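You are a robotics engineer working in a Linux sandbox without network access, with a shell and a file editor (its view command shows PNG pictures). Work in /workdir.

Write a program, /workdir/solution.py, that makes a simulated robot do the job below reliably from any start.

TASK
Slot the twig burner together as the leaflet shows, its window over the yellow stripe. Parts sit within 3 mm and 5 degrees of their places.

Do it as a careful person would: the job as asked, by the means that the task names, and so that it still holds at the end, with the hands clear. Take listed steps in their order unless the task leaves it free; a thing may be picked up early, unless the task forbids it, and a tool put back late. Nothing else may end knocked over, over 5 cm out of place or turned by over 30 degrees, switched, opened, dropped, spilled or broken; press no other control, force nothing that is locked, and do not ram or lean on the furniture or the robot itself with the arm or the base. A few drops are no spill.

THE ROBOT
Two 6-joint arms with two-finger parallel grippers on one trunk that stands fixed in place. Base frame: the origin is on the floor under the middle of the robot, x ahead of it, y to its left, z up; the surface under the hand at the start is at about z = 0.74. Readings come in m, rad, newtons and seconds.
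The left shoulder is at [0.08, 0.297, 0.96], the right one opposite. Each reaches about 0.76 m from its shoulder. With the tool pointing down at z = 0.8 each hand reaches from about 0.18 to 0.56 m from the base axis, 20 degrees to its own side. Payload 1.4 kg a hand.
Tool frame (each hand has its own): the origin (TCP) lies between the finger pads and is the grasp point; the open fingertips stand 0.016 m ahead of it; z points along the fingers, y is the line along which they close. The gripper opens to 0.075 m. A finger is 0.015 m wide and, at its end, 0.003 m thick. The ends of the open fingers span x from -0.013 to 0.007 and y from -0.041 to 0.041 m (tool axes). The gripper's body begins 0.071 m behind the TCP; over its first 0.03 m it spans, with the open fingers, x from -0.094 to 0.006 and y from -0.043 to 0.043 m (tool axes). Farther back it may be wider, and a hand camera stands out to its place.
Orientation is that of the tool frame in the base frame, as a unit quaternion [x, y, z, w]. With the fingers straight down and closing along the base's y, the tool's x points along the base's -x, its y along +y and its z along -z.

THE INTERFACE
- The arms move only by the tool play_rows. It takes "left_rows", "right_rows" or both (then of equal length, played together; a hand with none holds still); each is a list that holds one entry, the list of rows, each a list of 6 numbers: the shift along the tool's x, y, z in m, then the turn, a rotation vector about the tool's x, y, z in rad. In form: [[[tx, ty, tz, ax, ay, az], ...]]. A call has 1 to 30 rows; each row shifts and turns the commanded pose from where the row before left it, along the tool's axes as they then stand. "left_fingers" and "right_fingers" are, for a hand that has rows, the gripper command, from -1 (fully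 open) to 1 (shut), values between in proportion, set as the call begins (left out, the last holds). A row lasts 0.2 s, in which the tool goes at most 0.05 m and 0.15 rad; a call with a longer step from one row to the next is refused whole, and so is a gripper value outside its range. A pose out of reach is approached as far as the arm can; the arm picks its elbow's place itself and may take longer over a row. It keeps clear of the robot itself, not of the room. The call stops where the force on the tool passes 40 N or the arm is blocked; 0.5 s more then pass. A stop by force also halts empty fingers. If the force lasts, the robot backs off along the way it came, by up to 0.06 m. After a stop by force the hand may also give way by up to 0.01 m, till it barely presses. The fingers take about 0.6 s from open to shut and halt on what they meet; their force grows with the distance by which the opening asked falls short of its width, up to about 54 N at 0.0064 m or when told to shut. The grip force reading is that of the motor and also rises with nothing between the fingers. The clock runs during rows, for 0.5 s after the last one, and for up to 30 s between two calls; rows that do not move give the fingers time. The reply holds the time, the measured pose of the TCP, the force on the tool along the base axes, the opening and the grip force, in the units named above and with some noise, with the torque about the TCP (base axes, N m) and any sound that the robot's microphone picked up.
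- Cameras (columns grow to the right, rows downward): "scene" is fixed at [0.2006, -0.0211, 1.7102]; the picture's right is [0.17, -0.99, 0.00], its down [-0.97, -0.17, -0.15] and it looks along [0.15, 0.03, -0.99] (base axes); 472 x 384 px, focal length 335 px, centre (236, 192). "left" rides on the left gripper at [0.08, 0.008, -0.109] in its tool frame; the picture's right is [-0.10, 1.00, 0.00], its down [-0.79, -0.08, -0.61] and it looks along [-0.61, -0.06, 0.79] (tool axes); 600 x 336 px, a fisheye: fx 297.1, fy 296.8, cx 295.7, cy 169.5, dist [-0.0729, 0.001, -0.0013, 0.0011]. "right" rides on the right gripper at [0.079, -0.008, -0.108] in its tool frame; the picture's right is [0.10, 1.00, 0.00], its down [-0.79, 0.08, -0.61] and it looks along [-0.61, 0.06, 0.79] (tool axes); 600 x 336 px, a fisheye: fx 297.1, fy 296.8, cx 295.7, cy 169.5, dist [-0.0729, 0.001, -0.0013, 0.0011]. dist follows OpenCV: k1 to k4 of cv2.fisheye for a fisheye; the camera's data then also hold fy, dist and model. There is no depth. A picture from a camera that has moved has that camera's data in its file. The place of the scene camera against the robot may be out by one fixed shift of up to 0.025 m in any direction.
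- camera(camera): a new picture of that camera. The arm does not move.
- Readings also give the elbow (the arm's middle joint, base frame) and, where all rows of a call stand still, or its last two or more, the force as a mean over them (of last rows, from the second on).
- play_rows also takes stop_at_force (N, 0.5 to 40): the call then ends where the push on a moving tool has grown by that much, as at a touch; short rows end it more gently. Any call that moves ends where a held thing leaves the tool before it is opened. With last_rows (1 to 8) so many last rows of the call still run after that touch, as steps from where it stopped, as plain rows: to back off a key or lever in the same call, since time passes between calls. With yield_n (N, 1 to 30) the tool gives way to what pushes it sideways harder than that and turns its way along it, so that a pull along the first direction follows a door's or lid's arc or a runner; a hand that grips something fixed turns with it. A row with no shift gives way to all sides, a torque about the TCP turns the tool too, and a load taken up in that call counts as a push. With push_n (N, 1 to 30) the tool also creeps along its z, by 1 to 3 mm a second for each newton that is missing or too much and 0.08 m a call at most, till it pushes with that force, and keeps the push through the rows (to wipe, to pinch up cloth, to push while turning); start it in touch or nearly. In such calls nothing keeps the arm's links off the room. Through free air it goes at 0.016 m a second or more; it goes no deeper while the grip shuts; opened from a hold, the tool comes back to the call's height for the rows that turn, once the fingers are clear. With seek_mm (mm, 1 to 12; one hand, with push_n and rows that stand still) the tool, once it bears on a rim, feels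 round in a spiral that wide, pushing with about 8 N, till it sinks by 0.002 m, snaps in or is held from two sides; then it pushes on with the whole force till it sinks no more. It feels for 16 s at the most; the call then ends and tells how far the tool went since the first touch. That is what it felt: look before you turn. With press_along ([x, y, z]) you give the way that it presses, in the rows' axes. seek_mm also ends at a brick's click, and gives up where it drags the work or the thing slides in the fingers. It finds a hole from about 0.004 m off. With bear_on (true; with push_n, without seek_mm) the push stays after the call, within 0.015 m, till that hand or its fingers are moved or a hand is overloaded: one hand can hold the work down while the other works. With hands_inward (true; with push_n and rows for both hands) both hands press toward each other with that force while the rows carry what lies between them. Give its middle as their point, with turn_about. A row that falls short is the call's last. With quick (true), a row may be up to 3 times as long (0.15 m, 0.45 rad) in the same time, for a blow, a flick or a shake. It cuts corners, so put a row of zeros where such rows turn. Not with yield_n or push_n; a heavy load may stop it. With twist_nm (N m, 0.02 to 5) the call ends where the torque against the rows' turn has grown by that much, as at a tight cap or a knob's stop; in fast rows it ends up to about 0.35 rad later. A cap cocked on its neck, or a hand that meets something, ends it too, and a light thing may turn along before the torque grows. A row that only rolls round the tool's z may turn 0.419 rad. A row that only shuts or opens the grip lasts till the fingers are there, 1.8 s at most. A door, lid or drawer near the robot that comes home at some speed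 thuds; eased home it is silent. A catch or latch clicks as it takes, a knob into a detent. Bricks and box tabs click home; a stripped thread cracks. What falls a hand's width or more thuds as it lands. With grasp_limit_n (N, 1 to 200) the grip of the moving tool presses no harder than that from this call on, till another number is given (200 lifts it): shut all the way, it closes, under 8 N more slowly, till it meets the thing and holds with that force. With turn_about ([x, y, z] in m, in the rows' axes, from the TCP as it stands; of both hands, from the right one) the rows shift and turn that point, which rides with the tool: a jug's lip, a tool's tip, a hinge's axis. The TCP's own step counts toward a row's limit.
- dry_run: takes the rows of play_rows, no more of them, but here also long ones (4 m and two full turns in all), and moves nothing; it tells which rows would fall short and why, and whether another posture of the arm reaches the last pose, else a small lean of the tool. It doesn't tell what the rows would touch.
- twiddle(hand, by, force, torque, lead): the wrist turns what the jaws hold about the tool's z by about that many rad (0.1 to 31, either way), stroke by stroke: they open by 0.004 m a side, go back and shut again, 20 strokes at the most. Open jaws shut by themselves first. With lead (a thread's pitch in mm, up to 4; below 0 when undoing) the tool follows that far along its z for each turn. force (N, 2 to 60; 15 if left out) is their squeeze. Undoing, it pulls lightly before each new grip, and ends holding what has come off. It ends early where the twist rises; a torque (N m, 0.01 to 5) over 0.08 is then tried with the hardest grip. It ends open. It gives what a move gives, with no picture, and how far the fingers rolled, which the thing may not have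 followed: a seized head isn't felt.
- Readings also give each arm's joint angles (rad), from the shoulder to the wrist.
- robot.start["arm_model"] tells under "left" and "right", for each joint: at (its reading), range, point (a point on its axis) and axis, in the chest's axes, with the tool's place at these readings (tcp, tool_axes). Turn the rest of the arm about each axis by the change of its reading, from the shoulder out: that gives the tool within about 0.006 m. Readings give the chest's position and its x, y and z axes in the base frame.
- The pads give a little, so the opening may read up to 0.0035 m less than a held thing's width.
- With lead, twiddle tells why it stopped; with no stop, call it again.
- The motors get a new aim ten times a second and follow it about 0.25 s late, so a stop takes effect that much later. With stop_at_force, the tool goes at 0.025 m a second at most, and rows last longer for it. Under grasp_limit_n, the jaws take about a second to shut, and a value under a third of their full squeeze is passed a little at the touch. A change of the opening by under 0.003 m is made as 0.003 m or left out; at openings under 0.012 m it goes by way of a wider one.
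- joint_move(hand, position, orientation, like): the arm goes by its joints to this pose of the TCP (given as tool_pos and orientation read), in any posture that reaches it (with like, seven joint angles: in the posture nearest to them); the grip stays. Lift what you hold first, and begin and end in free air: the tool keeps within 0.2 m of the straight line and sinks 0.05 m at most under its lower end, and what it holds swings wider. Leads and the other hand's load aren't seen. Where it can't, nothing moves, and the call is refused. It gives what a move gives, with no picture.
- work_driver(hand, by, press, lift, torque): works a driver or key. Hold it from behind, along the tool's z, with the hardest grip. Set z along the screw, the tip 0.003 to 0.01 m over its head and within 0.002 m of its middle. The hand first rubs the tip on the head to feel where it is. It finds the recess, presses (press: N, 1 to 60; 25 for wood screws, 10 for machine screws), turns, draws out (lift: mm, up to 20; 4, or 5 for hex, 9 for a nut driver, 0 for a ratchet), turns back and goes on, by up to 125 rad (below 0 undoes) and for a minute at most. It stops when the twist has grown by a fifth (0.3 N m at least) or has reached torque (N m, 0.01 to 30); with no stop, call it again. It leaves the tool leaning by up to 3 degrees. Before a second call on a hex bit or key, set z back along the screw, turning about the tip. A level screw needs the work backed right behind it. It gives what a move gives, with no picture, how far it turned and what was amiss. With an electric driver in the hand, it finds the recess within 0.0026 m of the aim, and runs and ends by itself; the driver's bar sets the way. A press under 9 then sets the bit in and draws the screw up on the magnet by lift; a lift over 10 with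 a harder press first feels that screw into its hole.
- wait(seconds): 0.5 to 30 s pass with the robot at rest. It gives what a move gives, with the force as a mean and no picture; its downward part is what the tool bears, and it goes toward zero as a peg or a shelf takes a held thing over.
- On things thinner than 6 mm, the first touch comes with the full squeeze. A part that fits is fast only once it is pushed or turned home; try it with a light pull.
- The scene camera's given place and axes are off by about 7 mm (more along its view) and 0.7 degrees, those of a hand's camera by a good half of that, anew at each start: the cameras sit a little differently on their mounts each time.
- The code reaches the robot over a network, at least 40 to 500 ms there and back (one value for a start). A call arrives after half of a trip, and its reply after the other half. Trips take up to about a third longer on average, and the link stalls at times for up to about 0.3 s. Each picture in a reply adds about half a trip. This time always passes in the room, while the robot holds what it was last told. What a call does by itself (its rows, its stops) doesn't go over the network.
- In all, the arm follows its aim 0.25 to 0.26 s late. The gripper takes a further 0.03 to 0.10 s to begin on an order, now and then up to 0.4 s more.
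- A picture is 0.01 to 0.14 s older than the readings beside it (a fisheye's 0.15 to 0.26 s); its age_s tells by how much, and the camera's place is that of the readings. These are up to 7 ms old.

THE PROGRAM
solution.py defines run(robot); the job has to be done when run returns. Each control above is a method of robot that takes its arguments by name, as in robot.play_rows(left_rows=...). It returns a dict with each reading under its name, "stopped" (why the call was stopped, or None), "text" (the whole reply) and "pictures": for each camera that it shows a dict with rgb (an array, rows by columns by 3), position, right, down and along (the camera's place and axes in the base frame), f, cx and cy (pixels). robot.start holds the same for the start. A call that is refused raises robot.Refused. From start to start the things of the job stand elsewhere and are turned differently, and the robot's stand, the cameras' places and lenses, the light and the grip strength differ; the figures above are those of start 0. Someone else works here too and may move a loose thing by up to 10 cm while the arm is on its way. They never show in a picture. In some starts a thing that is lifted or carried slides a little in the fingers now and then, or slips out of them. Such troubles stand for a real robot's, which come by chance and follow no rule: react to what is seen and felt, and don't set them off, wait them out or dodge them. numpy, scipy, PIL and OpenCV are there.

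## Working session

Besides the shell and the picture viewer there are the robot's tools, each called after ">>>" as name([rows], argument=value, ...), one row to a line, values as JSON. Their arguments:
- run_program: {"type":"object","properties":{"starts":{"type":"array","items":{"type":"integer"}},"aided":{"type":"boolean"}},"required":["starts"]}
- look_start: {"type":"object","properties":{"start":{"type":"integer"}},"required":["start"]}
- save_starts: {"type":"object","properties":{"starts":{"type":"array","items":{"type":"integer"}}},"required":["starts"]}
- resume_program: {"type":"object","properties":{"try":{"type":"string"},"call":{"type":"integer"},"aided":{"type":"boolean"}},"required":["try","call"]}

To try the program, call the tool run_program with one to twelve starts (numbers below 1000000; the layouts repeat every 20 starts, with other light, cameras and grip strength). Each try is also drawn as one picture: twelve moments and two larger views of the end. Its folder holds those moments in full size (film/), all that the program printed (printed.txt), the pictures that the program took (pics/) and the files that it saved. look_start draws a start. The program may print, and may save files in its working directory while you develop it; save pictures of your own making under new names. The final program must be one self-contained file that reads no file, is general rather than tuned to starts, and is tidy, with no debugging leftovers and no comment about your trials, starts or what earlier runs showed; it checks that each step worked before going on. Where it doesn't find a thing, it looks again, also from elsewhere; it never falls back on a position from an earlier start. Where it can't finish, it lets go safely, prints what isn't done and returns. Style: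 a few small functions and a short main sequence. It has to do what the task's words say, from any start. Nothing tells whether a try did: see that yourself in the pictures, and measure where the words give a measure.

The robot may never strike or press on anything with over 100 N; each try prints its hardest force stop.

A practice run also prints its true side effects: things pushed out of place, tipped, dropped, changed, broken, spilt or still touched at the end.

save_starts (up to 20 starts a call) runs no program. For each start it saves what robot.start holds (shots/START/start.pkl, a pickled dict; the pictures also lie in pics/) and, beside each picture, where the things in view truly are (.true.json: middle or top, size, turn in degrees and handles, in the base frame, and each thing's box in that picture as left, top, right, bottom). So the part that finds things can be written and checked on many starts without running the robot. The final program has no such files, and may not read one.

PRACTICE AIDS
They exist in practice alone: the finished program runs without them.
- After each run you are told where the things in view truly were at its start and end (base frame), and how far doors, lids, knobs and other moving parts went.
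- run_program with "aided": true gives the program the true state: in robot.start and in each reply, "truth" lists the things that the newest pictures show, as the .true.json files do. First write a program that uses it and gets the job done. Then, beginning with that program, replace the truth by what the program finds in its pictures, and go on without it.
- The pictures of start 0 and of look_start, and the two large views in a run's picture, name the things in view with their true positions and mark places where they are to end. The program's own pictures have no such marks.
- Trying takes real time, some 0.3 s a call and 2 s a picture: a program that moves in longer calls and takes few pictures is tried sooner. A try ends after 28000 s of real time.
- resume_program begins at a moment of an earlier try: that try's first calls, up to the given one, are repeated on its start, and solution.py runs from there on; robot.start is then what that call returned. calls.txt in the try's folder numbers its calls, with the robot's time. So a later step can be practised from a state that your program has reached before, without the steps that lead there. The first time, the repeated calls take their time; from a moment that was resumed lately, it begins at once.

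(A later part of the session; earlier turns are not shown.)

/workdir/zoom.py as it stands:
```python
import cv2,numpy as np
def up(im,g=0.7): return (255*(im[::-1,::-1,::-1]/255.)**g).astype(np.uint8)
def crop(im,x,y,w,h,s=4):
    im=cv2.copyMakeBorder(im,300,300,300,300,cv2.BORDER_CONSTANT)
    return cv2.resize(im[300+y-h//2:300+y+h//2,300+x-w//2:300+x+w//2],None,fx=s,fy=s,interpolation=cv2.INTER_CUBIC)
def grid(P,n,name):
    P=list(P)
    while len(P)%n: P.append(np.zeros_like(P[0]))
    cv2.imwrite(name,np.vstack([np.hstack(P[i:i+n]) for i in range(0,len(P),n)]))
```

```bash
cd /workdir && ./lg 043_start132 170 | awk '/mark pick window plate/{f=1} f' | head -75; grep -n 'look' runs/043_start132/log.txt | awk '/window plate/' | head -24 | cut -c1-250
```

```text
== mark pick window plate call 680
 grip left (0, 15, 0, 0, 0.0, 0.1)
 grip left (0, 15, 0, 0, 0.0, 0.1)
 > gripped off [122.1 -119.8 -5.9] [2.2 -1.8 -78.8] F [0. 0.6 0.1] w 0.0028 lag [0.2 2.7 -1.1] tcp in part [-2.3 -0.4 106.7] call 700
 > lifted off [120.3 -115.7 39.3] [2.7 -1.6 -78.7] F [-0.4 0.5 -5.5] w 0.0028 lag [-6.8 0. -18.7] tcp in part [-2.6 -0.2 106.5] call 703
== mark fit window plate call 706
 steer rot (0.5 -5.7 -0.5) lag (-10 -16 -24 / -4.3 2.3 0.8) F (1.0 -2.3 8.0) sg -1 -1 [5 0 4 0 5] [1.7 -0.6 7.1]
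 lower rot (0.5 -5.7 -0.1) lag (-14 -16 -27 / -4.8 3.0 1.0) F (1.5 -0.4 9.1) sg -1 -1 [5. 0. -4.1 5. ] [1.5 -0.6 -0. ]
 lower rot (0.4 -6.2 -0.2) lag (-21 -18 -29 / -5.1 4.2 1.2) F (2.2 -2.7 10.6) sg -1 -1 [5. 0. -4.1 5. ] [-1.4 -0.9 -1.9]
 lower rot (0.7 -7.3 -0.3) lag (-32 -19 -37 / -6.0 6.5 1.5) F (3.0 -4.4 14.5) sg -1 -1 [5. 0. -15.3 5. ] [-5.7 -0.8 -5.9]
 lower rot (0.5 -7.1 -0.4) lag (-44 -22 -44 / -6.5 8.6 1.9) F (3.8 -5.7 18.5) sg -1 -1 [5. 0. -15.3 5. ] [-6.5 -1.6 -6.8]
 steer rot (-0.0 -4.8 -0.1) lag (-7 -11 2 / -1.6 1.1 1.3) F (3.0 3.4 -0.4) sg -1 -1 [5. 0. 6. 0. 5.] [5.4 -0.7 5.8]
 lower rot (0.5 -5.2 0.5) lag (-8 -11 -7 / -2.1 1.4 0.7) F (1.3 1.6 2.9) sg -1 -1 [5. 0. -7.9 5. ] [5. -0.1 0.2]
 lower rot (0.8 -5.3 0.3) lag (-8 -12 -14 / -2.9 1.7 0.4) F (1.7 -0.0 4.9) sg -1 -1 [5. 0. -7.9 5. ] [5.3 -0.3 -0.5]
 steer rot (-0.2 -5.2 0.1) lag (1 -4 1 / -1.1 -0.2 0.4) F (0.7 -0.2 -2.7) sg -1 -1 [5. 0. 9.4 0. 5. ] [4.5 1. 9.8]
 lower rot (-0.5 -5.1 0.2) lag (1 -2 -2 / -0.7 -0.1 0.3) F (1.0 0.6 0.3) sg -1 -1 [5. 0. -2. 5.] [4.7 1.5 1.4]
 lower rot (0.4 -5.7 0.4) lag (-0 -1 -16 / -1.1 0.7 -0.0) F (0.3 -1.7 6.0) sg -1 -1 [5. 0. -13.7 5. ] [4.5 1.5 -0.7]
 lower rot (0.8 -6.0 0.4) lag (-4 -0 -26 / -1.9 1.7 -0.3) F (0.4 -2.2 9.7) sg -1 -1 [5. 0. -13.7 5. ] [2.6 -0. -3. ]
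 steer rot (-0.4 -5.1 0.1) lag (-1 1 2 / 0.5 0.2 0.5) F (1.3 2.2 -1.0) sg -1 -1 [5. 0. 6.6 0. 5. ] [5.7 1.7 6.3]
 > missed off [0.1 -3.4 134. ] [-0.2 -0.6 -0.5] F [-0.7 1.5 -2.4] w 0.0028 lag [2.2 3. -2.6] tcp in part [-2.4 -0.1 106.1] call 741
 steer rot (-0.2 -6.0 -0.4) lag (-3 18 -18 / 1.9 1.4 -0.5) F (0.1 -3.8 6.8) sg -1 -1 [5 0 4 0 5] [-0.2 0.6 5.2]
 lower rot (0.1 -7.4 -0.7) lag (-16 18 -25 / 1.7 3.8 0.3) F (1.0 -3.1 8.6) sg -1 -1 [5. 0. -8.3 5. ] [-8.1 -0.4 -1. ]
 lower rot (0.4 -7.6 -1.1) lag (-31 16 -28 / 1.2 6.3 1.4) F (1.3 -4.5 10.9) sg -1 -1 [5. 0. -8.3 5. ] [-10.1 -1.1 -3.4]
 steer rot (-0.3 -4.8 -0.0) lag (2 1 1 / -0.0 -0.6 0.7) F (0.3 -1.0 -2.7) sg -1 -1 [5. 0. 7.6 0. 5. ] [5.9 1.3 7.2]
 lower rot (-0.4 -5.3 0.3) lag (1 3 -4 / 0.4 -0.2 0.4) F (1.0 0.4 3.6) sg -1 -1 [5. 0. -4. 5.] [4.2 1.9 1.5]
 lower rot (-0.2 -5.7 0.2) lag (-1 5 -9 / 0.5 0.5 0.3) F (0.3 -0.6 4.2) sg -1 -1 [5. 0. -4. 5.] [2.9 1.5 0.7]
 steer rot (-0.7 -5.1 0.3) lag (4 5 4 / 1.2 -0.9 0.2) F (-0.0 -2.1 -3.5) sg -1 -1 [5. 0. 9.6 0. 5. ] [4.7 2.3 8.9]
 lower rot (-0.4 -5.2 0.3) lag (4 8 -0 / 1.5 -0.7 -0.1) F (0.5 -1.8 -0.0) sg -1 -1 [5. 0. -2.7 5. ] [4.9 2.5 1.6]
 lower rot (-0.2 -5.3 0.2) lag (3 10 -4 / 1.8 -0.4 -0.3) F (-0.1 -0.2 1.5) sg -1 -1 [5. 0. -2.7 5. ] [4.7 2.2 1.3]
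 steer rot (-0.7 -4.9 0.2) lag (6 8 4 / 1.5 -1.4 0.0) F (0.6 -0.1 -2.9) sg -1 -1 [5. 0. 10.5 0. 5. ] [5.2 2.8 10.3]
 > missed off [-2.2 -4.1 133.6] [-0.3 -0.3 -0.2] F [-0.5 0.1 -1.8] w 0.0028 lag [0.3 4.7 -3.5] tcp in part [-3.6 -0.1 103.3] call 775
 steer rot (-0.0 -6.1 -0.5) lag (-7 26 -15 / 4.1 2.3 0.0) F (-0.6 -3.4 5.8) sg -1 -1 [5 0 4 0 5] [-0.3 0.6 5.5]
 lower rot (0.3 -6.6 -0.8) lag (-17 26 -23 / 3.7 3.9 1.0) F (-0.2 -3.8 6.5) sg -1 -1 [5. 0. -8.1 5. ] [-4.2 -0.1 1. ]
 lower rot (0.4 -7.1 -1.0) lag (-28 25 -29 / 3.2 5.9 2.0) F (1.8 -5.0 9.3) sg -1 -1 [5. 0. -8.1 5. ] [-6.5 -0.6 -1.7]
 steer rot (-0.5 -4.8 0.1) lag (4 5 5 / 1.0 -1.1 0.4) F (0.2 0.2 -1.7) sg -1 -1 [5. 0. 8.5 0. 5. ] [6.4 1.8 7.5]
 lower rot (-0.3 -5.4 0.5) lag (3 7 -1 / 1.4 -0.6 -0.1) F (-0.5 1.4 0.9) sg -1 -1 [5. 0. -3.8 5. ] [4.4 2.2 2.1]
 lower rot (-0.2 -5.3 0.4) lag (2 9 -7 / 1.6 -0.3 -0.4) F (-0.2 -0.7 2.6) sg -1 -1 [5. 0. -3.8 5. ] [4.8 1.8 1.7]
 steer rot (-0.8 -4.9 0.1) lag (7 13 6 / 2.9 -1.7 -0.1) F (0.1 0.4 -1.6) sg -1 -1 [5. 0. 11.2 0. 5. ] [5.2 3. 8.6]
 lower rot (-0.4 -5.5 0.1) lag (6 16 0 / 3.2 -1.1 -0.2) F (0.5 -0.9 -0.0) sg -1 -1 [5. 0. -2.9 5. ] [4. 3. 2.8]
 lower rot (-0.4 -5.9 0.1) lag (3 19 -4 / 3.5 -0.2 -0.2) F (0.4 -1.7 3.4) sg -1 -1 [5. 0. -2.9 5. ] [2.5 3.1 1.5]
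 steer rot (-0.8 -4.9 0.2) lag (8 15 8 / 2.9 -1.8 -0.3) F (0.8 -2.7 -3.2) sg -1 -1 [5. 0. 10.9 0. 5. ] [4.8 3.4 8.7]
 > missed off [-5.6 -5.6 132.9] [-0.9 0.3 0. ] F [0.4 0.8 -2.8] w 0.0028 lag [-1. 6.7 -4.7] tcp in part [-3.6 0. 100.9] call 809
 steer rot (0.4 -6.0 -0.5) lag (-8 17 -18 / 2.9 2.7 0.5) F (0.3 -3.2 6.8) sg -1 -1 [5 0 4 0 5] [0.6 -0.6 7.1]
 lower rot (0.7 -6.5 -1.1) lag (-16 16 -25 / 2.1 4.2 1.9) F (0.2 -3.3 8.9) sg -1 -1 [5. 0. -4.1 5. ] [-2.5 -2.4 2.8]
 lower rot (1.0 -6.6 -1.2) lag (-23 12 -29 / 1.0 5.8 2.9) F (1.1 -3.5 7.8) sg -1 -1 [5. 0. -4.1 5. ] [-2.9 -2.4 1. ]
 steer rot (-0.7 -4.7 0.4) lag (12 4 8 / 1.6 -2.4 -0.8) F (-0.1 0.3 -2.8) sg -1 -1 [5. 0. 12.9 0. 5. ] [6.9 1.7 11.6]
 lower rot (0.1 -5.4 0.3) lag (10 5 1 / 1.4 -1.9 -1.0) F (-0.7 0.4 -0.6) sg -1 -1 [5. 0. -0.5 5. ] [3.9 0.5 5.7]
 lower rot (0.0 -5.8 0.1) lag (8 6 -4 / 1.4 -1.2 -1.1) F (-0.3 -0.5 1.9) sg -1 -1 [5. 0. -0.5 5. ] [2.3 1.4 4.2]
 steer rot (-1.1 -5.0 0.1) lag (10 15 10 / 3.5 -2.3 -0.7) F (-0.7 -0.3 -2.8) sg -1 -1 [5. 0. 14. 0. 5.] [5.4 3.9 12.8]
 lower rot (-0.2 -5.4 0.2) lag (9 17 4 / 3.8 -1.7 -0.8) F (0.2 -2.3 -0.4) sg -1 -1 [5. 0. 0.5 5. ] [3.9 1. 5.6]
 lower rot (-0.1 -5.7 -0.1) lag (6 17 -1 / 3.9 -1.0 -0.6) F (-0.9 -0.6 2.2) sg -1 -1 [5. 0. 0.5 5. ] [2.8 0.3 5.5]
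 steer rot (-0.7 -4.9 0.0) lag (9 10 10 / 2.5 -2.2 -0.7) F (0.8 1.3 -3.2) sg -1 -1 [5. 0. 13.9 0. 5. ] [4.8 2.5 12.7]
 > missed off [-4.3 -5. 132.2] [-1.1 0.6 -0.1] F [0.2 0.8 -3.2] w 0.0028 lag [-0.3 5.1 -6.8] tcp in part [-4.6 0.1 98.6] call 843
 steer rot (1.2 -5.9 -0.7) lag (-11 16 -19 / 2.4 3.5 1.7) F (0.4 -2.9 6.2) sg -1 -1 [5 0 4 0 5] [1.3 -3.7 6.7]
 lower rot (1.3 -6.6 -1.2) lag (-18 12 -28 / 1.1 5.1 3.1) F (-1.2 -3.7 8.3) sg -1 -1 [5. 0. -7.3 5. ] [-2. -4.2 2.4]
 lower rot (1.4 -6.8 -1.2) lag (-27 7 -35 / -0.4 6.8 4.3) F (0.1 -4.7 9.9) sg -1 -1 [5. 0. -7.3 5. ] [-3.3 -4.7 0.6]
 steer rot (-0.8 -4.9 0.3) lag (9 9 7 / 2.6 -2.0 -1.1) F (0.3 -0.2 -2.4) sg -1 -1 [5. 0. 13. 0. 5.] [5.1 2.2 11.5]
 lower rot (-0.2 -5.6 -0.4) lag (7 11 1 / 2.8 -1.4 -0.7) F (-0.1 -1.7 -0.6) sg -1 -1 [5. 0. -0.6 5. ] [2.9 1.4 5.7]
 lower rot (-0.1 -5.8 -0.4) lag (4 12 -5 / 2.9 -0.6 -0.2) F (0.1 -1.9 3.0) sg -1 -1 [5. 0. -0.6 5. ] [2.6 1.2 5.1]
 steer rot (-0.5 -4.5 -0.1) lag (9 10 8 / 2.3 -2.3 -0.7) F (0.1 -1.4 -3.4) sg -1 -1 [5. 0. 14.1 0. 5. ] [6.3 2.6 14.2]
 lower rot (-0.7 -5.4 0.1) lag (8 12 4 / 2.9 -1.9 -0.7) F (0.9 -0.2 -0.6) sg -1 -1 [5. 0. 1.5 5. ] [4.4 1.8 5.7]
 lower rot (-0.3 -5.8 -0.3) lag (6 14 -0 / 3.2 -1.0 -0.3) F (-1.4 -1.9 0.7) sg -1 -1 [5. 0. 1.5 5. ] [3. 1.3 5.2]
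 steer rot (-0.9 -5.1 -0.0) lag (8 10 7 / 2.6 -2.0 -0.7) F (0.3 -1.1 -2.7) sg -1 -1 [5. 0. 13.7 0. 5. ] [5.5 2.3 13.7]
 > missed off [-19.6 -4.1 133.9] [-0.4 7.6 -0. ] F [-0.3 -0.2 -2. ] w 0.0028 lag [-0.1 6.2 -5.7] tcp in part [-3.9 0.1 96.9] call 877
 * setback the window plate does not go in
== mark fit window plate call 880
 search scene plate comb 0.28 [505. 297.5 85. ]
 search right plate comb 0.32 [562.5 -370. -45. ]
== mark fit window plate call 896
 search scene plate comb 0.28 [505. 297.5 85. ]
 search right plate comb 0.28 [560. -365. -45.]
== mark fit window plate call 913
 search scene plate comb 0.28 [505. 297.5 85. ]
 search right plate comb 0.27 [510. -375. -45.]
 search right plate comb 0.22 [450. -340. -15.]
13:look 2 l | foot plate ok n282 q0.78 d3.3/0.6 | fingers ok n110 q0.79 d0.0/0.1 | liner comb ok n90 q0.72 d3.1/3.1 | plate comb ok n193 q0.73 d4.3/0.5 | bar comb ok n45 q0.77 d4.3/1.4 | flue top ok n346 q0.75 d2.2/0.8 | fire grate ok n140 q0.71 d2.5
17:look 4 r | foot plate ok n299 q0.79 d4.6/0.6 | fingers ok n108 q0.76 d0.1/0.1 | liner comb ok n106 q0.66 d0.8/0.2 | plate comb ok n160 q0.78 d0.9/0.2 | bar comb ok n54 q0.85 d0.6/0.1 | flue top ok n364 q0.77 d1.5/0.2 | fire grate ok n256 q0.77 d0.
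404:look 119 r | plate comb ok n35 q0.76 d1.9/0.2 | plain plate ok n56 q0.84 d3.6/0.7 | window plate ok n90 q0.72 d1.0/1.2 
405:look 120 l | plain plate ok n65 q0.76 d0.1/0.0 | window plate ok n61 q0.81 d1.8/0.6 
417:look 122 r | plate comb ok n41 q0.79 d0.4/0.1 | plain plate ok n78 q0.84 d2.0/0.5 | window plate ok n90 q0.74 d1.0/1.3 
418:look 123 l | plain plate ok n65 q0.79 d0.2/0.0 | window plate ok n42 q0.82 d0.6/0.2 
507:look 149 l | foot plate ok n52 q0.72 d0.7/0.1 | plate comb ok n30 q0.85 d0.3/0.1 | window plate ok n154 q0.68 d0.4/2.2 
510:look 150 l | foot plate ok n12 q0.59 d0.4/0.1 | plate comb ok n148 q0.78 d0.7/0.1 | window plate ok n79 q0.72 d0.5/2.0 
511:look 151 l | foot plate ok n13 q0.66 d0.2/0.0 | plate comb ok n155 q0.81 d0.3/0.0 | window plate ok n45 q0.67 d0.2/0.6 
512:look 152 l | foot plate ok n16 q0.83 d1.3/0.2 | plate comb ok n167 q0.77 d1.1/0.1 | window plate ok n130 q0.74 d0.5/2.5 
515:look 153 l | foot plate ok n14 q0.63 d0.7/0.1 | window plate ok n92 q0.70 d1.0/0.4 
518:look 154 l | foot plate ok n26 q0.56 d1.0/0.1 | window plate ok n90 q0.74 d0.4/0.1 
521:look 155 r | foot plate ok n94 q0.74 d1.7/0.4 | window plate ok n184 q0.65 d1.5/0.2 | right side plate ok n127 q0.77 d0.5/0.7 | left side plate ok n100 q0.75 d0.2/0.1 
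522:look 156 l | foot plate ok n27 q0.58 d0.4/0.1 | window plate ok n90 q0.71 d0.0/0.0 | right side plate ok n81 q0.56 d0.2/0.1 
537:look 157 l | foot plate NO n14 q0.44 d0.0/0.0 | window plate NO n92 q0.48 d0.0/0.0 
540:look 158 r | foot plate ok n96 q0.76 d0.9/0.0 | window plate ok n194 q0.70 d30.3/17.4 SLID0.29 | right side plate ok n129 q0.75 d0.3/0.6 | left side plate ok n110 q0.71 d0.3/0.5 
541:look 159 l | foot plate NO n13 q0.37 d0.0/0.0 | window plate ok n87 q0.70 d0.3/0.1 | right side plate ok n94 q0.54 d0.1/0.0 
553:look 160 l | window plate NO n87 q0.49 d0.0/0.0 
556:look 161 r | foot plate ok n96 q0.77 d0.6/0.0 | window plate ok n190 q0.70 d25.0/14.5 SLID0.32 | right side plate ok n129 q0.75 d0.3/0.6 | left side plate ok n109 q0.74 d0.2/0.3 
557:look 162 l | window plate ok n60 q0.68 d0.5/0.2 | right side plate NO n88 q0.48 d0.0/0.0 
569:look 163 l | window plate ok n64 q0.61 d1.5/0.4 
572:look 164 r | foot plate ok n96 q0.76 d0.4/0.0 | window plate ok n189 q0.72 d19.4/11.7 SLID0.29 | right side plate ok n129 q0.75 d0.2/0.6 | left side plate ok n109 q0.75 d0.1/0.1 
573:look 165 l | window plate ok n73 q0.71 d0.5/0.1 | right side plate NO n59 q0.33 d0.0/0.0 
585:look 166 l | window plate ok n74 q0.68 d1.2/0.5 
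```

```bash
cd /workdir && export OMP_NUM_THREADS=1 OPENBLAS_NUM_THREADS=1 && python3 show.py 043_start132 149 152 155 156 157 158 s=1.5 n=2
```

```text
(no output)
```

View /workdir/view/a.png

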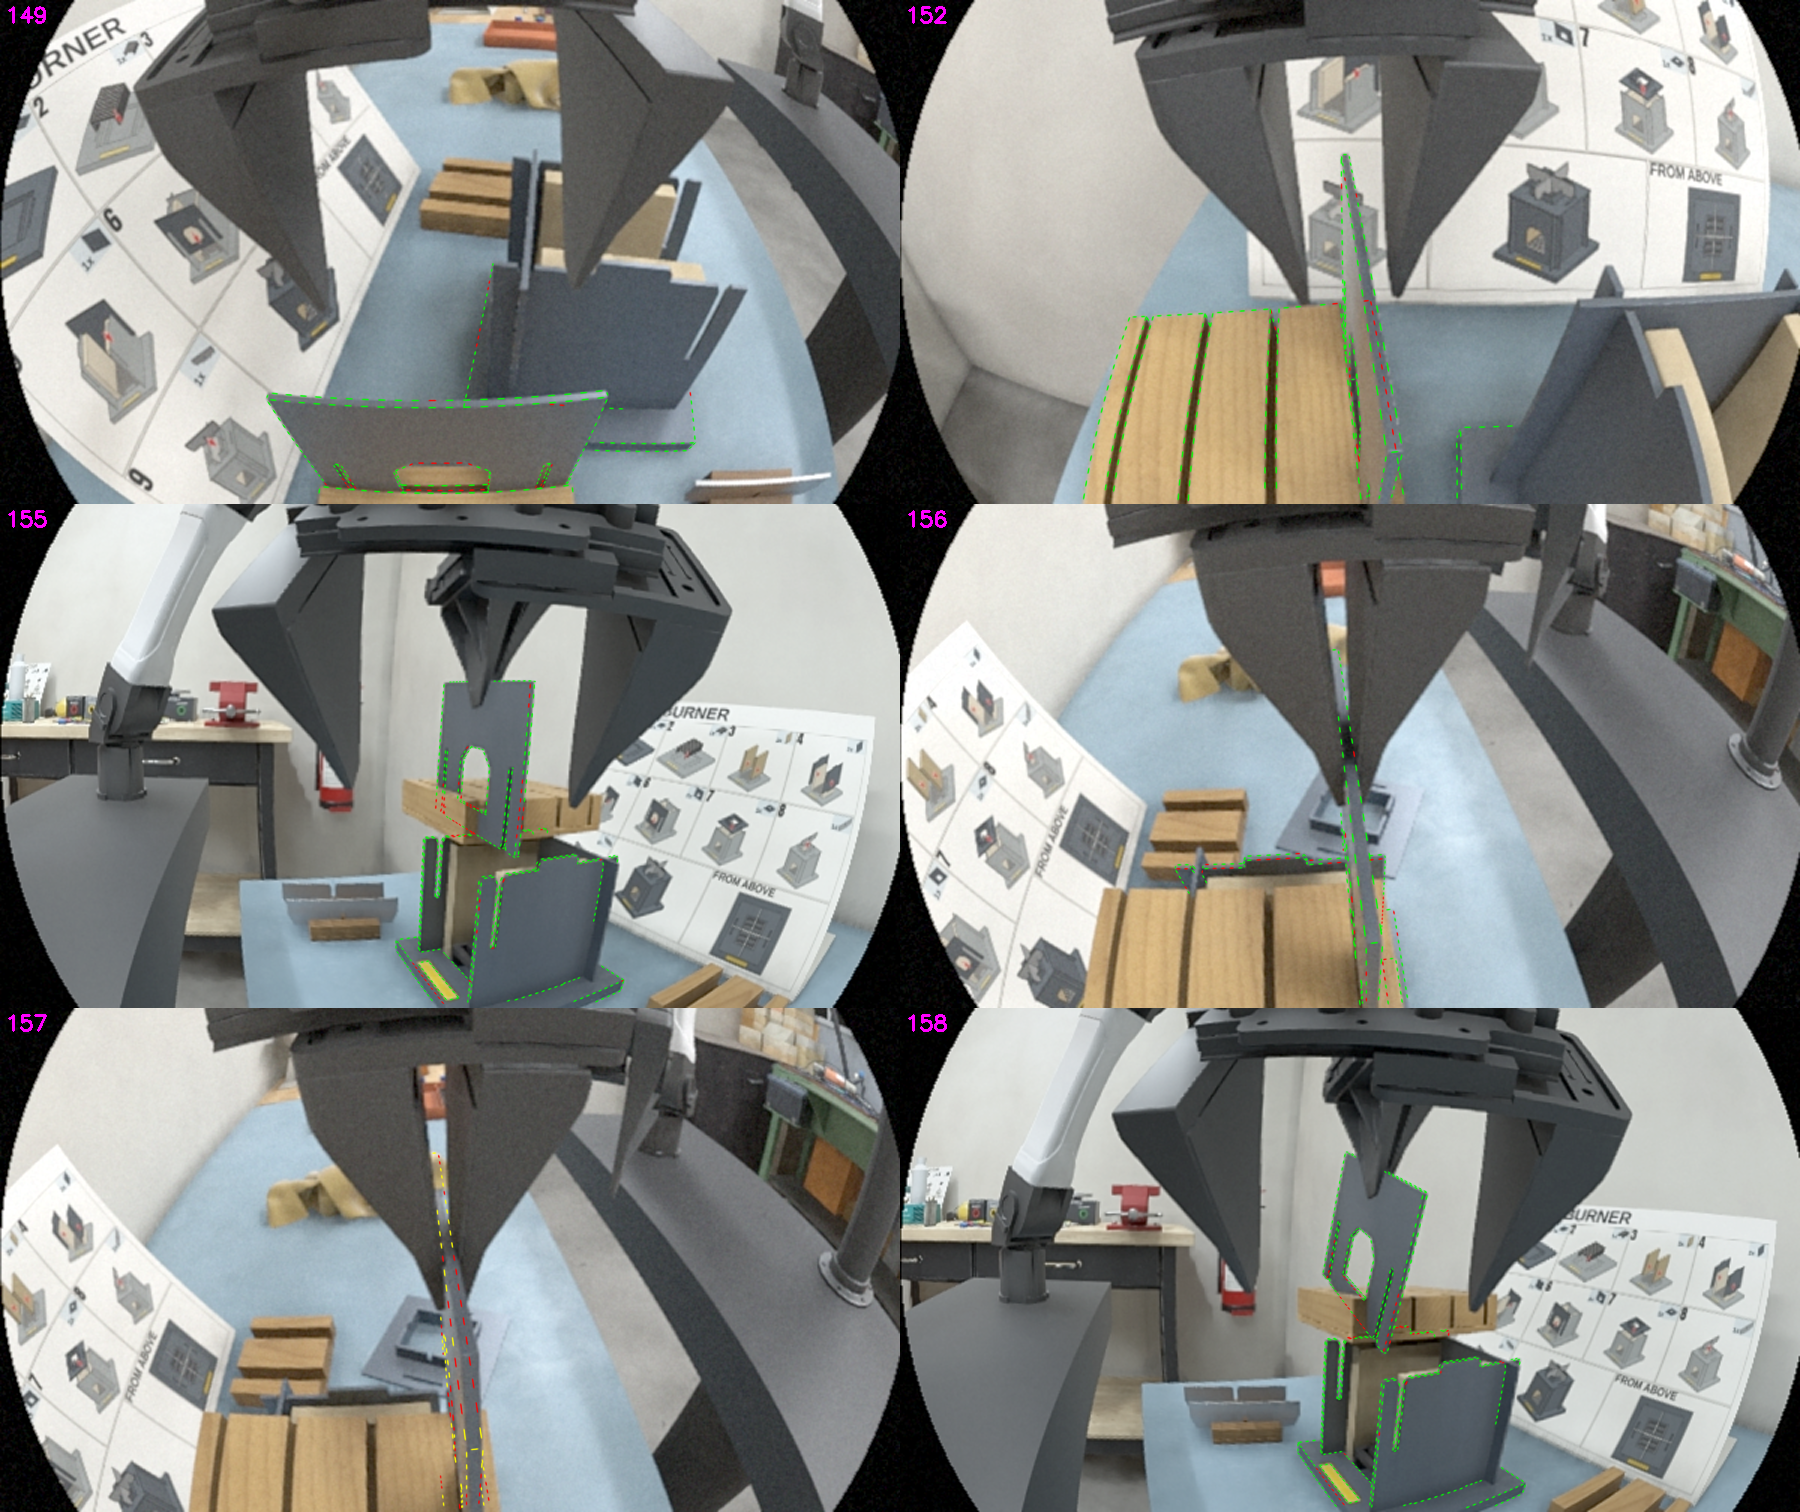

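```bash
cd /workdir && for d in runs/03[247]* runs/043*; do echo -n "$(basename $d) "; grep '^look' $d/log.txt | grep fingers | grep -v '^look 0' | head -2 | sed 's/ d[0-9.]*\/[0-9.]*//g' | python3 -c "
import sys,re
rows=[dict((m[0],(m[1],int(m[2]),float(m[3]))) for m in re.findall(r'\| ([a-z ]+) (ok|NO) n(\d+) q([\d.]+)',l)) for l in sys.stdin]
out=[]
for t in ['liner comb','plate comb','bar comb','flue top','fire grate','left liner','right side plate','lower pot bar']:
    out.append(t[:5]+' '+'/'.join('%d:%02d'%(r[t][1],100*r[t][2]) if t in r else '-' for r in rows))
print(' '.join(out))
"; done
```

```text
032_start80 liner 89:76/114:69 plate 152:73/144:70 bar c -/61:76 flue  304:74/356:75 fire  170:64/20:78 left  74:84/77:85 right 115:62/95:84 lower -/44:81
032_start81 liner 70:74/114:70 plate 156:74/140:79 bar c 23:74/44:81 flue  336:70/295:76 fire  -/251:66 left  44:84/42:86 right 156:67/114:78 lower 24:81/20:77
032_start82 liner 79:75/97:73 plate 177:70/159:73 bar c 84:79/54:80 flue  316:64/256:72 fire  199:68/254:74 left  71:82/77:82 right -/117:83 lower 57:80/64:81
032_start84 liner 76:85/95:76 plate 258:69/166:80 bar c 47:79/63:84 flue  346:71/136:76 fire  64:75/278:63 left  72:80/64:84 right 81:54/101:84 lower 40:75/63:78
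032_start85 liner 72:67/86:73 plate 200:62/151:77 bar c 80:70/54:69 flue  354:68/280:75 fire  144:76/256:71 left  43:84/19:79 right 83:47/116:83 lower 58:78/60:83
032_start86 liner 74:75/124:70 plate 198:73/176:69 bar c 61:75/66:80 flue  173:75/255:68 fire  146:54/277:59 left  47:85/64:85 right 151:60/112:76 lower 46:81/66:73
032_start87 liner 81:79/121:69 plate 187:75/160:72 bar c 83:77/65:80 flue  154:68/350:72 fire  245:70/275:68 left  72:85/69:81 right 115:60/112:79 lower 71:82/64:72
032_start88 liner 65:74/121:69 plate 217:75/169:75 bar c 79:79/54:82 flue  256:75/325:73 fire  260:68/224:73 left  41:84/73:84 right 66:54/113:81 lower 58:82/55:72
032_start89 liner 81:77/111:71 plate 189:57/173:47 bar c 55:74/56:85 flue  164:70/325:72 fire  238:70/270:69 left  74:85/77:82 right 154:51/117:45 lower 37:76/63:77
032_start91 liner 67:68/97:76 plate 160:74/160:78 bar c 44:78/53:68 flue  344:72/273:77 fire  146:49/257:64 left  37:83/- right 70:49/117:85 lower 38:72/63:82
032_start94 liner 82:73/110:73 plate 161:73/160:77 bar c 23:74/67:75 flue  334:68/342:74 fire  229:66/- left  56:83/77:84 right 77:53/97:84 lower 23:84/65:78
032_start95 liner 89:76/118:68 plate 158:74/162:74 bar c 33:79/64:81 flue  171:73/373:72 fire  79:73/79:70 left  74:83/80:80 right 37:48/110:84 lower 27:72/64:80
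034_start100 liner 107:78/110:74 plate 184:78/138:74 bar c -/48:82 flue  304:76/336:75 fire  156:73/14:84 left  68:83/77:85 right 106:66/95:84 lower -/40:82
034_start103 liner  plate  bar c  flue   fire   left   right  lower 
034_start108 liner 86:75/131:71 plate 175:79/167:73 bar c 79:79/53:82 flue  278:77/321:69 fire  248:65/228:66 left  44:84/79:82 right 79:45/111:80 lower 63:83/55:72
034_start109 liner 109:77/111:73 plate 209:76/171:79 bar c 35:81/56:84 flue  165:73/330:74 fire  238:70/267:70 left  74:85/77:84 right 154:61/116:82 lower 31:76/63:77
034_start110 liner 24:69/120:66 plate 158:74/154:79 bar c 81:76/56:74 flue  204:70/358:74 fire  140:50/242:76 left  -/60:82 right 33:48/116:84 lower 54:77/63:84
034_start111 liner 73:66/93:72 plate 176:74/158:74 bar c 52:77/53:60 flue  345:74/294:73 fire  146:45/228:61 left  26:85/14:74 right 72:47/117:83 lower 37:80/63:82
034_start112 liner 96:68/116:64 plate 188:70/161:71 bar c 56:74/55:83 flue  345:73/344:76 fire  167:69/255:69 left  48:84/70:84 right 72:41/117:81 lower 46:80/61:81
034_start113 liner 35:71/103:69 plate 169:73/132:74 bar c 83:78/46:82 flue  329:70/346:70 fire  245:63/254:78 left  -/22:84 right 78:70/99:84 lower 73:74/52:83
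034_start116 liner 98:73/114:73 plate 207:74/141:81 bar c 81:77/55:85 flue  321:75/319:76 fire  260:73/276:68 left  74:83/64:83 right 129:56/116:84 lower 58:82/61:79
034_start117 liner 116:69/122:73 plate 189:77/156:77 bar c 81:78/55:85 flue  330:76/365:73 fire  165:55/167:81 left  77:84/77:85 right 90:53/95:85 lower 51:78/63:82
034_start118 liner 99:70/113:70 plate 198:73/137:76 bar c 79:75/52:83 flue  327:71/338:77 fire  150:67/252:68 left  48:84/70:84 right 90:68/96:85 lower 56:79/63:82
034_start119 liner 91:77/119:71 plate 196:76/148:76 bar c 83:76/66:83 flue  156:73/365:75 fire  277:71/139:72 left  50:84/79:79 right 139:57/119:83 lower 69:83/65:83
037_start101 liner 83:69/108:75 plate 195:75/139:83 bar c 21:75/36:81 flue  336:66/307:77 fire  -/253:69 left  42:84/44:86 right 156:62/113:83 lower 22:68/-
037_start102 liner 94:74/117:72 plate 182:74/158:69 bar c 83:77/54:68 flue  324:64/251:65 fire  205:71/254:70 left  72:81/77:83 right 36:63/117:79 lower 57:80/64:71
037_start104 liner 98:84/90:77 plate 177:77/164:75 bar c 49:78/62:82 flue  346:69/144:75 fire  64:73/278:61 left  72:79/63:83 right 74:51/101:84 lower 38:75/63:82
037_start105 liner 100:72/90:75 plate 176:75/150:78 bar c 79:74/54:75 flue  354:74/290:76 fire  141:81/255:72 left  48:85/15:81 right 76:50/116:84 lower 58:80/63:80
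037_start106 liner 89:74/123:73 plate 213:75/167:79 bar c 56:79/67:80 flue  175:75/243:71 fire  146:56/275:64 left  50:83/63:85 right 147:62/112:81 lower 49:79/66:80
037_start107 liner 98:77/119:69 plate 247:79/170:74 bar c 74:75/65:77 flue  151:67/351:72 fire  243:65/278:69 left  55:84/74:80 right 123:57/109:79 lower 72:82/64:78
037_start114 liner 97:76/126:77 plate 174:78/160:78 bar c 24:81/67:77 flue  333:72/349:77 fire  234:75/- left  48:85/77:83 right 79:56/96:83 lower 25:83/61:78
037_start115 liner 103:75/118:69 plate 192:75/158:80 bar c 38:81/62:79 flue  174:70/350:74 fire  68:73/101:75 left  74:84/79:84 right 40:45/110:84 lower 26:76/63:81
037_start123 liner 87:76/120:66 plate 211:74/149:77 bar c 79:72/58:84 flue  223:66/290:72 fire  232:62/247:73 left  49:84/60:85 right 156:65/121:82 lower 58:78/66:70
037_start130 liner  plate  bar c  flue   fire   left   right  lower 
037_start133 liner 33:62/114:70 plate 166:72/132:68 bar c 81:75/46:81 flue  320:70/345:71 fire  226:71/254:76 left  -/53:83 right 79:67/99:84 lower 70:71/52:82
037_start136 liner 99:71/115:69 plate 209:69/148:76 bar c 81:77/54:85 flue  321:71/338:74 fire  259:71/273:65 left  74:84/64:84 right 126:50/115:82 lower 58:82/61:79
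043_start120 liner 104:68/110:72 plate 185:76/140:74 bar c -/52:78 flue  309:65/356:74 fire  159:55/46:83 left  61:80/77:85 right 107:56/95:84 lower -/45:81
043_start121 liner 81:69/116:71 plate 194:77/140:80 bar c 13:85/39:77 flue  330:63/305:75 fire  -/256:64 left  42:85/45:85 right 156:63/116:82 lower 18:72/-
043_start122 liner 92:77/116:71 plate 187:75/162:73 bar c 81:77/54:79 flue  330:64/237:70 fire  169:74/257:77 left  71:83/77:82 right 15:75/117:83 lower 58:80/64:81
043_start124 liner 112:56/94:48 plate 88:42/200:46 bar c 65:59/60:69 flue  345:67/137:76 fire  65:70/278:62 left  64:66/63:43 right 147:43/67:50 lower 45:62/63:59
043_start125 liner 97:77/85:72 plate 183:77/150:72 bar c 79:77/54:70 flue  350:75/291:75 fire  149:81/254:71 left  46:84/16:77 right 88:55/116:83 lower 58:80/63:82
043_start126 liner 85:78/133:76 plate 211:76/176:77 bar c 53:79/66:81 flue  178:74/242:69 fire  146:53/275:65 left  48:84/64:85 right 151:69/112:82 lower 49:82/66:76
043_start127 liner 103:80/120:69 plate 250:80/158:79 bar c 74:79/65:81 flue  153:72/351:75 fire  245:72/276:71 left  75:85/79:84 right 124:56/110:82 lower 71:83/64:76
043_start128 liner 85:69/121:75 plate 176:77/169:81 bar c 79:72/53:79 flue  270:66/334:74 fire  259:56/248:76 left  44:82/79:83 right 73:42/112:84 lower 64:70/55:82
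043_start129 liner 109:76/110:69 plate 209:76/174:68 bar c 38:80/56:82 flue  162:71/339:70 fire  238:69/270:64 left  74:85/77:83 right 147:56/116:76 lower 34:77/63:80
043_start131 liner 80:72/98:71 plate 178:78/163:77 bar c 59:73/54:70 flue  345:77/303:76 fire  146:51/245:65 left  37:85/- right 74:53/117:83 lower 39:83/63:82
043_start132 liner 90:72/106:66 plate 193:73/160:78 bar c 45:77/54:85 flue  346:75/364:77 fire  140:71/256:77 left  45:85/51:81 right 70:50/119:83 lower 42:81/63:79
043_start150 liner 23:72/113:65 plate 168:80/153:78 bar c 70:78/55:84 flue  202:75/351:74 fire  142:56/243:71 left  -/39:82 right 28:47/110:84 lower 52:80/63:81
```

```bash
cd /workdir && for d in runs/02[568]* runs/03[247]* runs/043*; do grep -H 'held thing left\|\* slip' $d/log.txt | sed 's/runs\///; s/\/log.txt//' | cut -c1-150; done; cat t36.py
```

```text
025_start23:  ! 75 play_rows stopped in row 5 (right hand): the held thing left the tool; the commanded pose is now the measured one stopped in row 5 
026_start49:  ! 250 play_rows stopped in row 5 (left hand): the held thing left the tool; the commanded pose is now the measured one
028_start73:  ! 160 play_rows stopped in row 5 (left hand): the held thing left the tool; the commanded pose is now the measured one
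028_start73:  * slip right side plate [524.5 350.7 782.7]
032_start85:  ! 328 play_rows stopped in row 5 (left hand): the held thing left the tool; the commanded pose is now the measured one
032_start85:  * slip window plate [481.2 207.7 788.8]
034_start117:  ! 76 play_rows stopped in row 5 (right hand): the held thing left the tool; the commanded pose is now the measured one
034_start117:  * slip left liner [504.7 -21.3 810.9]
037_start101:  ! 218 play_rows stopped in row 4 (left hand): the held thing left the tool; the commanded pose is now the measured one
037_start101:  * slip left side plate [436.4 321.1 788.2]
037_start101:  ! 245 play_rows stopped in row 2 (left hand): the held thing left the tool; the commanded pose is now the measured one
037_start101:  * slip left side plate [374.9 176.5 761.4]
037_start133:  ! 280 play_rows stopped in row 5 (left hand): the held thing left the tool; the commanded pose is now the measured one
037_start133:  * slip plain plate [519.8 280.7 786.5]
037_start136:  ! 588 play_rows stopped in row 5 (left hand): the held thing left the tool; the commanded pose is now the measured one
037_start136:  * slip upper pot bar [359.  183.5 774.4]
043_start125:  ! 28 play_rows stopped in row 4 (left hand): the held thing left the tool; the commanded pose is now the measured one
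043_start125:  * slip fire grate [265.8 117.9 769.3]
043_start125:  ! 178 play_rows stopped in row 8 (right hand): the held thing left the tool; the commanded pose is now the measured one
043_start125:  * slip right liner [434.4   4.4 780. ]
043_start126:  ! 251 play_rows stopped in row 5 (left hand): the held thing left the tool; the commanded pose is now the measured one
043_start126:  * slip plain plate [537.7 182.8 785.2]
043_start129:  ! 156 play_rows stopped in row 5 (left hand): the held thing left the tool; the commanded pose is now the measured one
043_start129:  * slip right side plate [492.3 253.  784.7]
import sys,glob,re,numpy as np
np.set_printoptions(precision=1,suppress=True,linewidth=200)
for run in sys.argv[1:]:
  for d in sorted(glob.glob(f'/workdir/runs/{run}*')):
    out=[]; g=None
    for l in open(d+'/log.txt'):
        if l.startswith('== mark'): name=''.join(w[0] for w in l.split()[3:-2]).upper()
        m=re.search(r'> (\w+) off .*tcp in part \[([^]]*)\]',l)
        if m:
            v=np.array([float(x) for x in m[2].split()])
            if m[1]=='gripped': g=v; done=False
            elif m[1] in('lifted','tried','missed') and g is not None and not done and np.hypot(*(v-g)[[0,2]])>3.2: out.append(f'{name}:{m[1][0]}{(v-g)[[0,2]]}'); done=True
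        if '* slip' in l: out.append(name+':OUT')
    if out: print(d.split('/')[-1],*out)
```

```bash
cd /workdir && rm -rf src_043 && cp -r src src_043 && cat ed.py dev.py res.py res3.py res4.py bs.py t34.py
```

```text
import os
def sub(p,*pairs):
    if not os.path.exists(p): p=f'/workdir/src/{p}.py'
    s=open(p).read()
    for a,b in zip(pairs[::2],pairs[1::2]):
        assert a in s,(p,a); s=s.replace(a,b)
    open(p,'w').write(s)
import pickle,sys,glob,os,time,json
def load(*names):
    for n in names: exec(compile(open(f'/workdir/src/{n}.py').read(),n,'exec'),globals())
load(*[os.path.basename(f)[:-3] for f in sorted(glob.glob('/workdir/src/[0-8]*.py'))])
from zoom import *
np.set_printoptions(linewidth=200,precision=2,suppress=True)
def pic_of(r): return Picture(list(r['pictures'].values())[0])
def draw(pic,items,s=3,box=None,g=0.7,flip=True):
    """items: list of (Edges,color)"""
    im=(255*(pic.rgb[:,:,::-1]/255.)**g).astype(np.uint8)
    im=cv2.resize(im,None,fx=s,fy=s,interpolation=cv2.INTER_CUBIC)
    for e,col in items:
        for k,(p,a) in enumerate(zip(e.pixel,e.along)):
            c=col if not hasattr(e,'met') or e.met[k]>0.4 else (0,0,255)
            A=((p-0.4*a+0.5)*s-0.5)*16;B=((p+0.4*a+0.5)*s-0.5)*16
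            cv2.line(im,tuple(int(v) for v in A),tuple(int(v) for v in B),c,1,cv2.LINE_AA,4)
    if box is not None:
        x,y,w,h=box; im=cv2.copyMakeBorder(im,300*s,300*s,300*s,300*s,0); x=int(x-w/2+300)*s;y=int(y-h/2+300)*s
        im=im[y:y+h*s,x:x+w*s]
    return np.ascontiguousarray(im[::-1,::-1]) if flip and 'dist' in pic.data else im
rng=np.random.default_rng(0)
def fit_one(pic,shape,place,sig=(8e-3,0.04),others=(),n=3,cov=None):
    spread=np.diag([sig[0]**2]*3+[sig[1]**2]*3)
    A=adjoint(inverse(place))
    cam=np.diag([(sig[0]*0.7)**2]*3+[(sig[1]*.5)**2]*3)
    spread=spread*0.5+A@cam@A.T if cov is None else cov
    for k in range(n):
        e=Edges(pic,shape,place,[(shape,place)]+list(others))
        if len(e.index)<8: return place,None
        e.match(spread,rng); place=stepped(place,e.step)
        spread=np.linalg.inv(e.firm/60+np.linalg.inv(spread))
    e.quality=e.met.mean()
    return place,e
def shape_fit(make,par,free,obs,it=4):
    """obs: list of [pic,place,others]; refines shape parameters and places"""
    for _ in range(it):
        S=make(par);D=[]
        for f in free:
            S2=make({**par,f:par[f]+0.01}); 
            D.append(((S2.a[S.edge]*(1-S.share[:,None])+S2.b[S.edge]*S.share[:,None])-S.point)/0.01)
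        H=np.eye(len(free))/4**2;b=np.zeros(len(free));res=[]
        for o in obs:
            o[1],e=fit_one(o[0],S,o[1],(1e-3,0.005),o[2],2)
            if e is None: continue
            e.search(4,5); miss,near=e.weights(e.step,1.2 if _<it-2 else 0.7); sh=near/(near.sum(1,keepdims=True)+0.15)
            w=sh.sum(1); r=(sh*miss).sum(1)/(w+1e-9)
            Jp=np.stack([np.sum(d[e.index]*e.slope[:,:3],1) for d in D],1); Jc=e.slope
            Hc=np.linalg.inv(Jc.T*w@Jc+np.diag([1e4]*3+[400]*3)); X_=Jp.T*w@Jc
            H+=Jp.T*w@Jp-X_@Hc@X_.T; b+=Jp.T@(w*r)-X_@Hc@(Jc.T@(w*r)); res.append(np.sqrt((w*r*r).sum()/w.sum()))
        d=np.linalg.solve(H,b)
        for f,x in zip(free,d): par[f]+=x
    sd=np.sqrt(np.diag(np.linalg.inv(H)))
    print(' '.join(f'{f}={par[f]:.2f}({s:.2f})' for f,s in zip(free,sd)),'rms',np.mean(res).round(2))
    return par
def ray(pic,uv):
    d=pic.data; m=(np.array(uv,float)-(d['cx'],d['cy']))/(d['f'],d.get('fy',d['f'])); r=np.linalg.norm(m)
    if 'dist' not in d: return unit(np.r_[m,1])
    t=r
    for _ in range(20): t=r/np.polyval(np.r_[d['dist'][::-1],1],t*t)
    return np.r_[m/r*np.sin(t),np.cos(t)]
def hit(pic,C,uv,n,c):
    v=C[:3,:3]@ray(pic,uv); o=C[:3,3]; return o+v*(c-o@n)/(v@n)
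def tool_of(r,side): return pose(r[side+'_tool_pos'],Rotation.from_quat(r[side+'_orientation']).as_matrix())
def RESUME_RUN(robot):
    b = Bench(robot); what, name = MARK.split(' ', 1); b.surveyed = True
    p = b.parts[[p.name for p in b.parts].index(name)]
    try:
        if what == 'fit': p.home = p.slot; fit(b, p, p.seat, inverse(b.foot.pose @ p.seat.place) @ facing(p, p.seat))
        if what == 'slip': seek(b, p, True)
        build(b)
    finally: free_hands(b)
def RESUME_RUN(robot):
    b = Bench(robot); what, name = MARK.split(' ', 1)
    p = b.parts[[p.name for p in b.parts].index(name)]
    if what == 'fit': fit(b, p, p.seat, inverse(b.foot.pose @ p.seat.place) @ facing(p, p.seat))
    else: assemble(b, p)
    if name == 'plain plate': assemble(b, b.parts[6])
def RESUME_RUN(robot):
    b = Bench(robot); what, name = MARK.split(' ', 1); b.surveyed = True
    p = b.parts[[p.name for p in b.parts].index(name)]
    a = min(b.arms, key=lambda a: a.opening); a.grip(0.016); a.glide(raised(a.tool, 0.045))
    seek(b, p, True); note('found', b.arms[0], p); say('done', p.done)
    if not p.done: assemble(b, p)
    else: assemble(b, b.parts[b.parts.index(p) + 1])
"""benchmark of the first search"""
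from st import *
import dev
from multiprocessing import Pool
def truth(i):
    T={}
    for s in [i]+[1000+i,1020+i,1040+i]:
        for f in glob.glob(f'shots/{s}/pics/*.true.json'):
            for t in json.load(open(f))['things']: T.setdefault(t['name'].replace('burner ',''),t)
    return T
TR=[truth(i) for i in range(20)]
def cases():
    return [('run',r.split('/')[1]) for r in sorted(glob.glob('runs/0*')) if r[5:8] in ('026','028','032','034')]+[('shot',s) for s in list(range(20))+list(range(1000,1060))]
def setup(c):
    if c[0]=='run':
        f=f'/tmp/first_{c[1]}.pkl'
        if not os.path.exists(f):
            d=runof(c[1]); pickle.dump(dict(start=d['start'],looks=d['looks'][:1]),open(f,'wb'))
        d=pickle.load(open(f,'rb'))
        class R: start=d['start']
        b=Bench(R); L=d['looks'][0]
        for a,s in zip(b.arms,L['state']['arms']): a.arrive(s['read'],s['angles'])
        return b,Picture(L['data']),int(c[1].split('start')[1])
    class R: start=pickle.load(open(f'shots/{c[1]}/start.pkl','rb'))
    return Bench(R),Picture(R.start['pictures']['scene']),c[1]
def one(c):
    cv2.setNumThreads(1)
    b,pic,s=setup(c); T=TR[s%20]; log=[]; dev.say=lambda *a: log.append(a); out=[]
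    edge=b.chart(pic,b.overhead).leaflet()@pose(turn=24*DEG*Y)
    b.leaflet.put(inverse(b.overhead.pose)@edge,doubt(3,1),b.overhead)
    T.setdefault('leaflet',dict(centre=np.array(T['foot plate']['centre'])+(0.28,0,0),yaw=-90))
    if 1:
        e=(carry(edge,np.array([0.045,0,0.149]))[:2]-T['leaflet']['centre'][:2])*1e3
        out.append(('leaflet',e,(step_of(edge@pose(turn=-24*DEG*Y))[5]/DEG-T['leaflet']['yaw']-90)))
    if len(sys.argv)>1: return c,out
    for th in [b.foot]+b.combs+[b.parts[7],b.parts[0]]:
        ok=b.search(pic,b.overhead,th); a=log[-1]; t=T.get(th.name,dict(centre=a[4]/1e3))
        out.append((th.name,ok,a[3],np.hypot(*(a[4][:2]-np.array(t['centre'][:2])*1e3))))
    return c,out
if __name__=='__main__':
    with Pool(2) as P: R=P.map(one,cases())
    pickle.dump(R,open('/tmp/bs.pkl','wb'))
    E=np.array([np.r_[o[1],o[2]] for c,out in R for o in out if o[0]=='leaflet']); med=np.median(E,0); print('leaflet',med,np.percentile(np.abs(E-med),[50,90,100],axis=0))
    n=dict(good=0,miss=0,wrong=0)
    for c,out in R:
        bad=[]
        for o in out:
            if o[0]=='leaflet':
                if np.abs(o[1]-med[:2]).max()>70 or abs(o[2])>6: bad.append(f'LEAF{o[1].round()}{o[2]:.0f}')
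            else:
                k='miss' if not o[1] else 'wrong' if o[3]>60 else 'good'; n[k]+=1
                if k=='wrong' or k=='miss' and c[0]=='run': bad.append(f'{k} {o[0]} {o[2]} {o[3]:.0f}')
        if bad: print(c[1],bad)
    print(n)
"""offline: bearings in all runs"""
from st import *
import dev
from multiprocessing import Pool
def one(r):
    cv2.setNumThreads(1)
    d=runof(r); out=[]; seen=set()
    for i,L in enumerate(d['looks'][:9]):
        if L['side']=='scene' or L['side'] in seen: continue
        if [o for o in L['state']['bodies'][:4]+L['state']['bodies'][4:5]+L['state']['bodies'][11:12] if o['place'] is None] or not L['state']['extra']['wary']: continue
        seen.add(L['side'])
        class R: start=d['start']
        b=Bench(R); restore(b,L['state']); arm=b.arms[L['side']=='right']; log=[]; dev.say=lambda *a: log.append(a)
        b.snap=lambda arm: Picture(L['data'])
        ok=b.take_bearing(arm); out.append((bool(ok),)+log[-1][2:])
    return r,out
if __name__=='__main__':
    rs=[r.split('/')[1] for r in sorted(glob.glob('runs/0*')) if r[5:8] in ('028','032','034','037')]
    with Pool(2) as p: res=p.map(one,rs)
    v=np.array([o[1:] for r,out in res for o in out if o[0]]); print(len(v),np.percentile(v,[0,10,50,90],axis=0))
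    for r,out in res:
        if not all(o[0] for o in out) or '130' in r: print(r,out)
```

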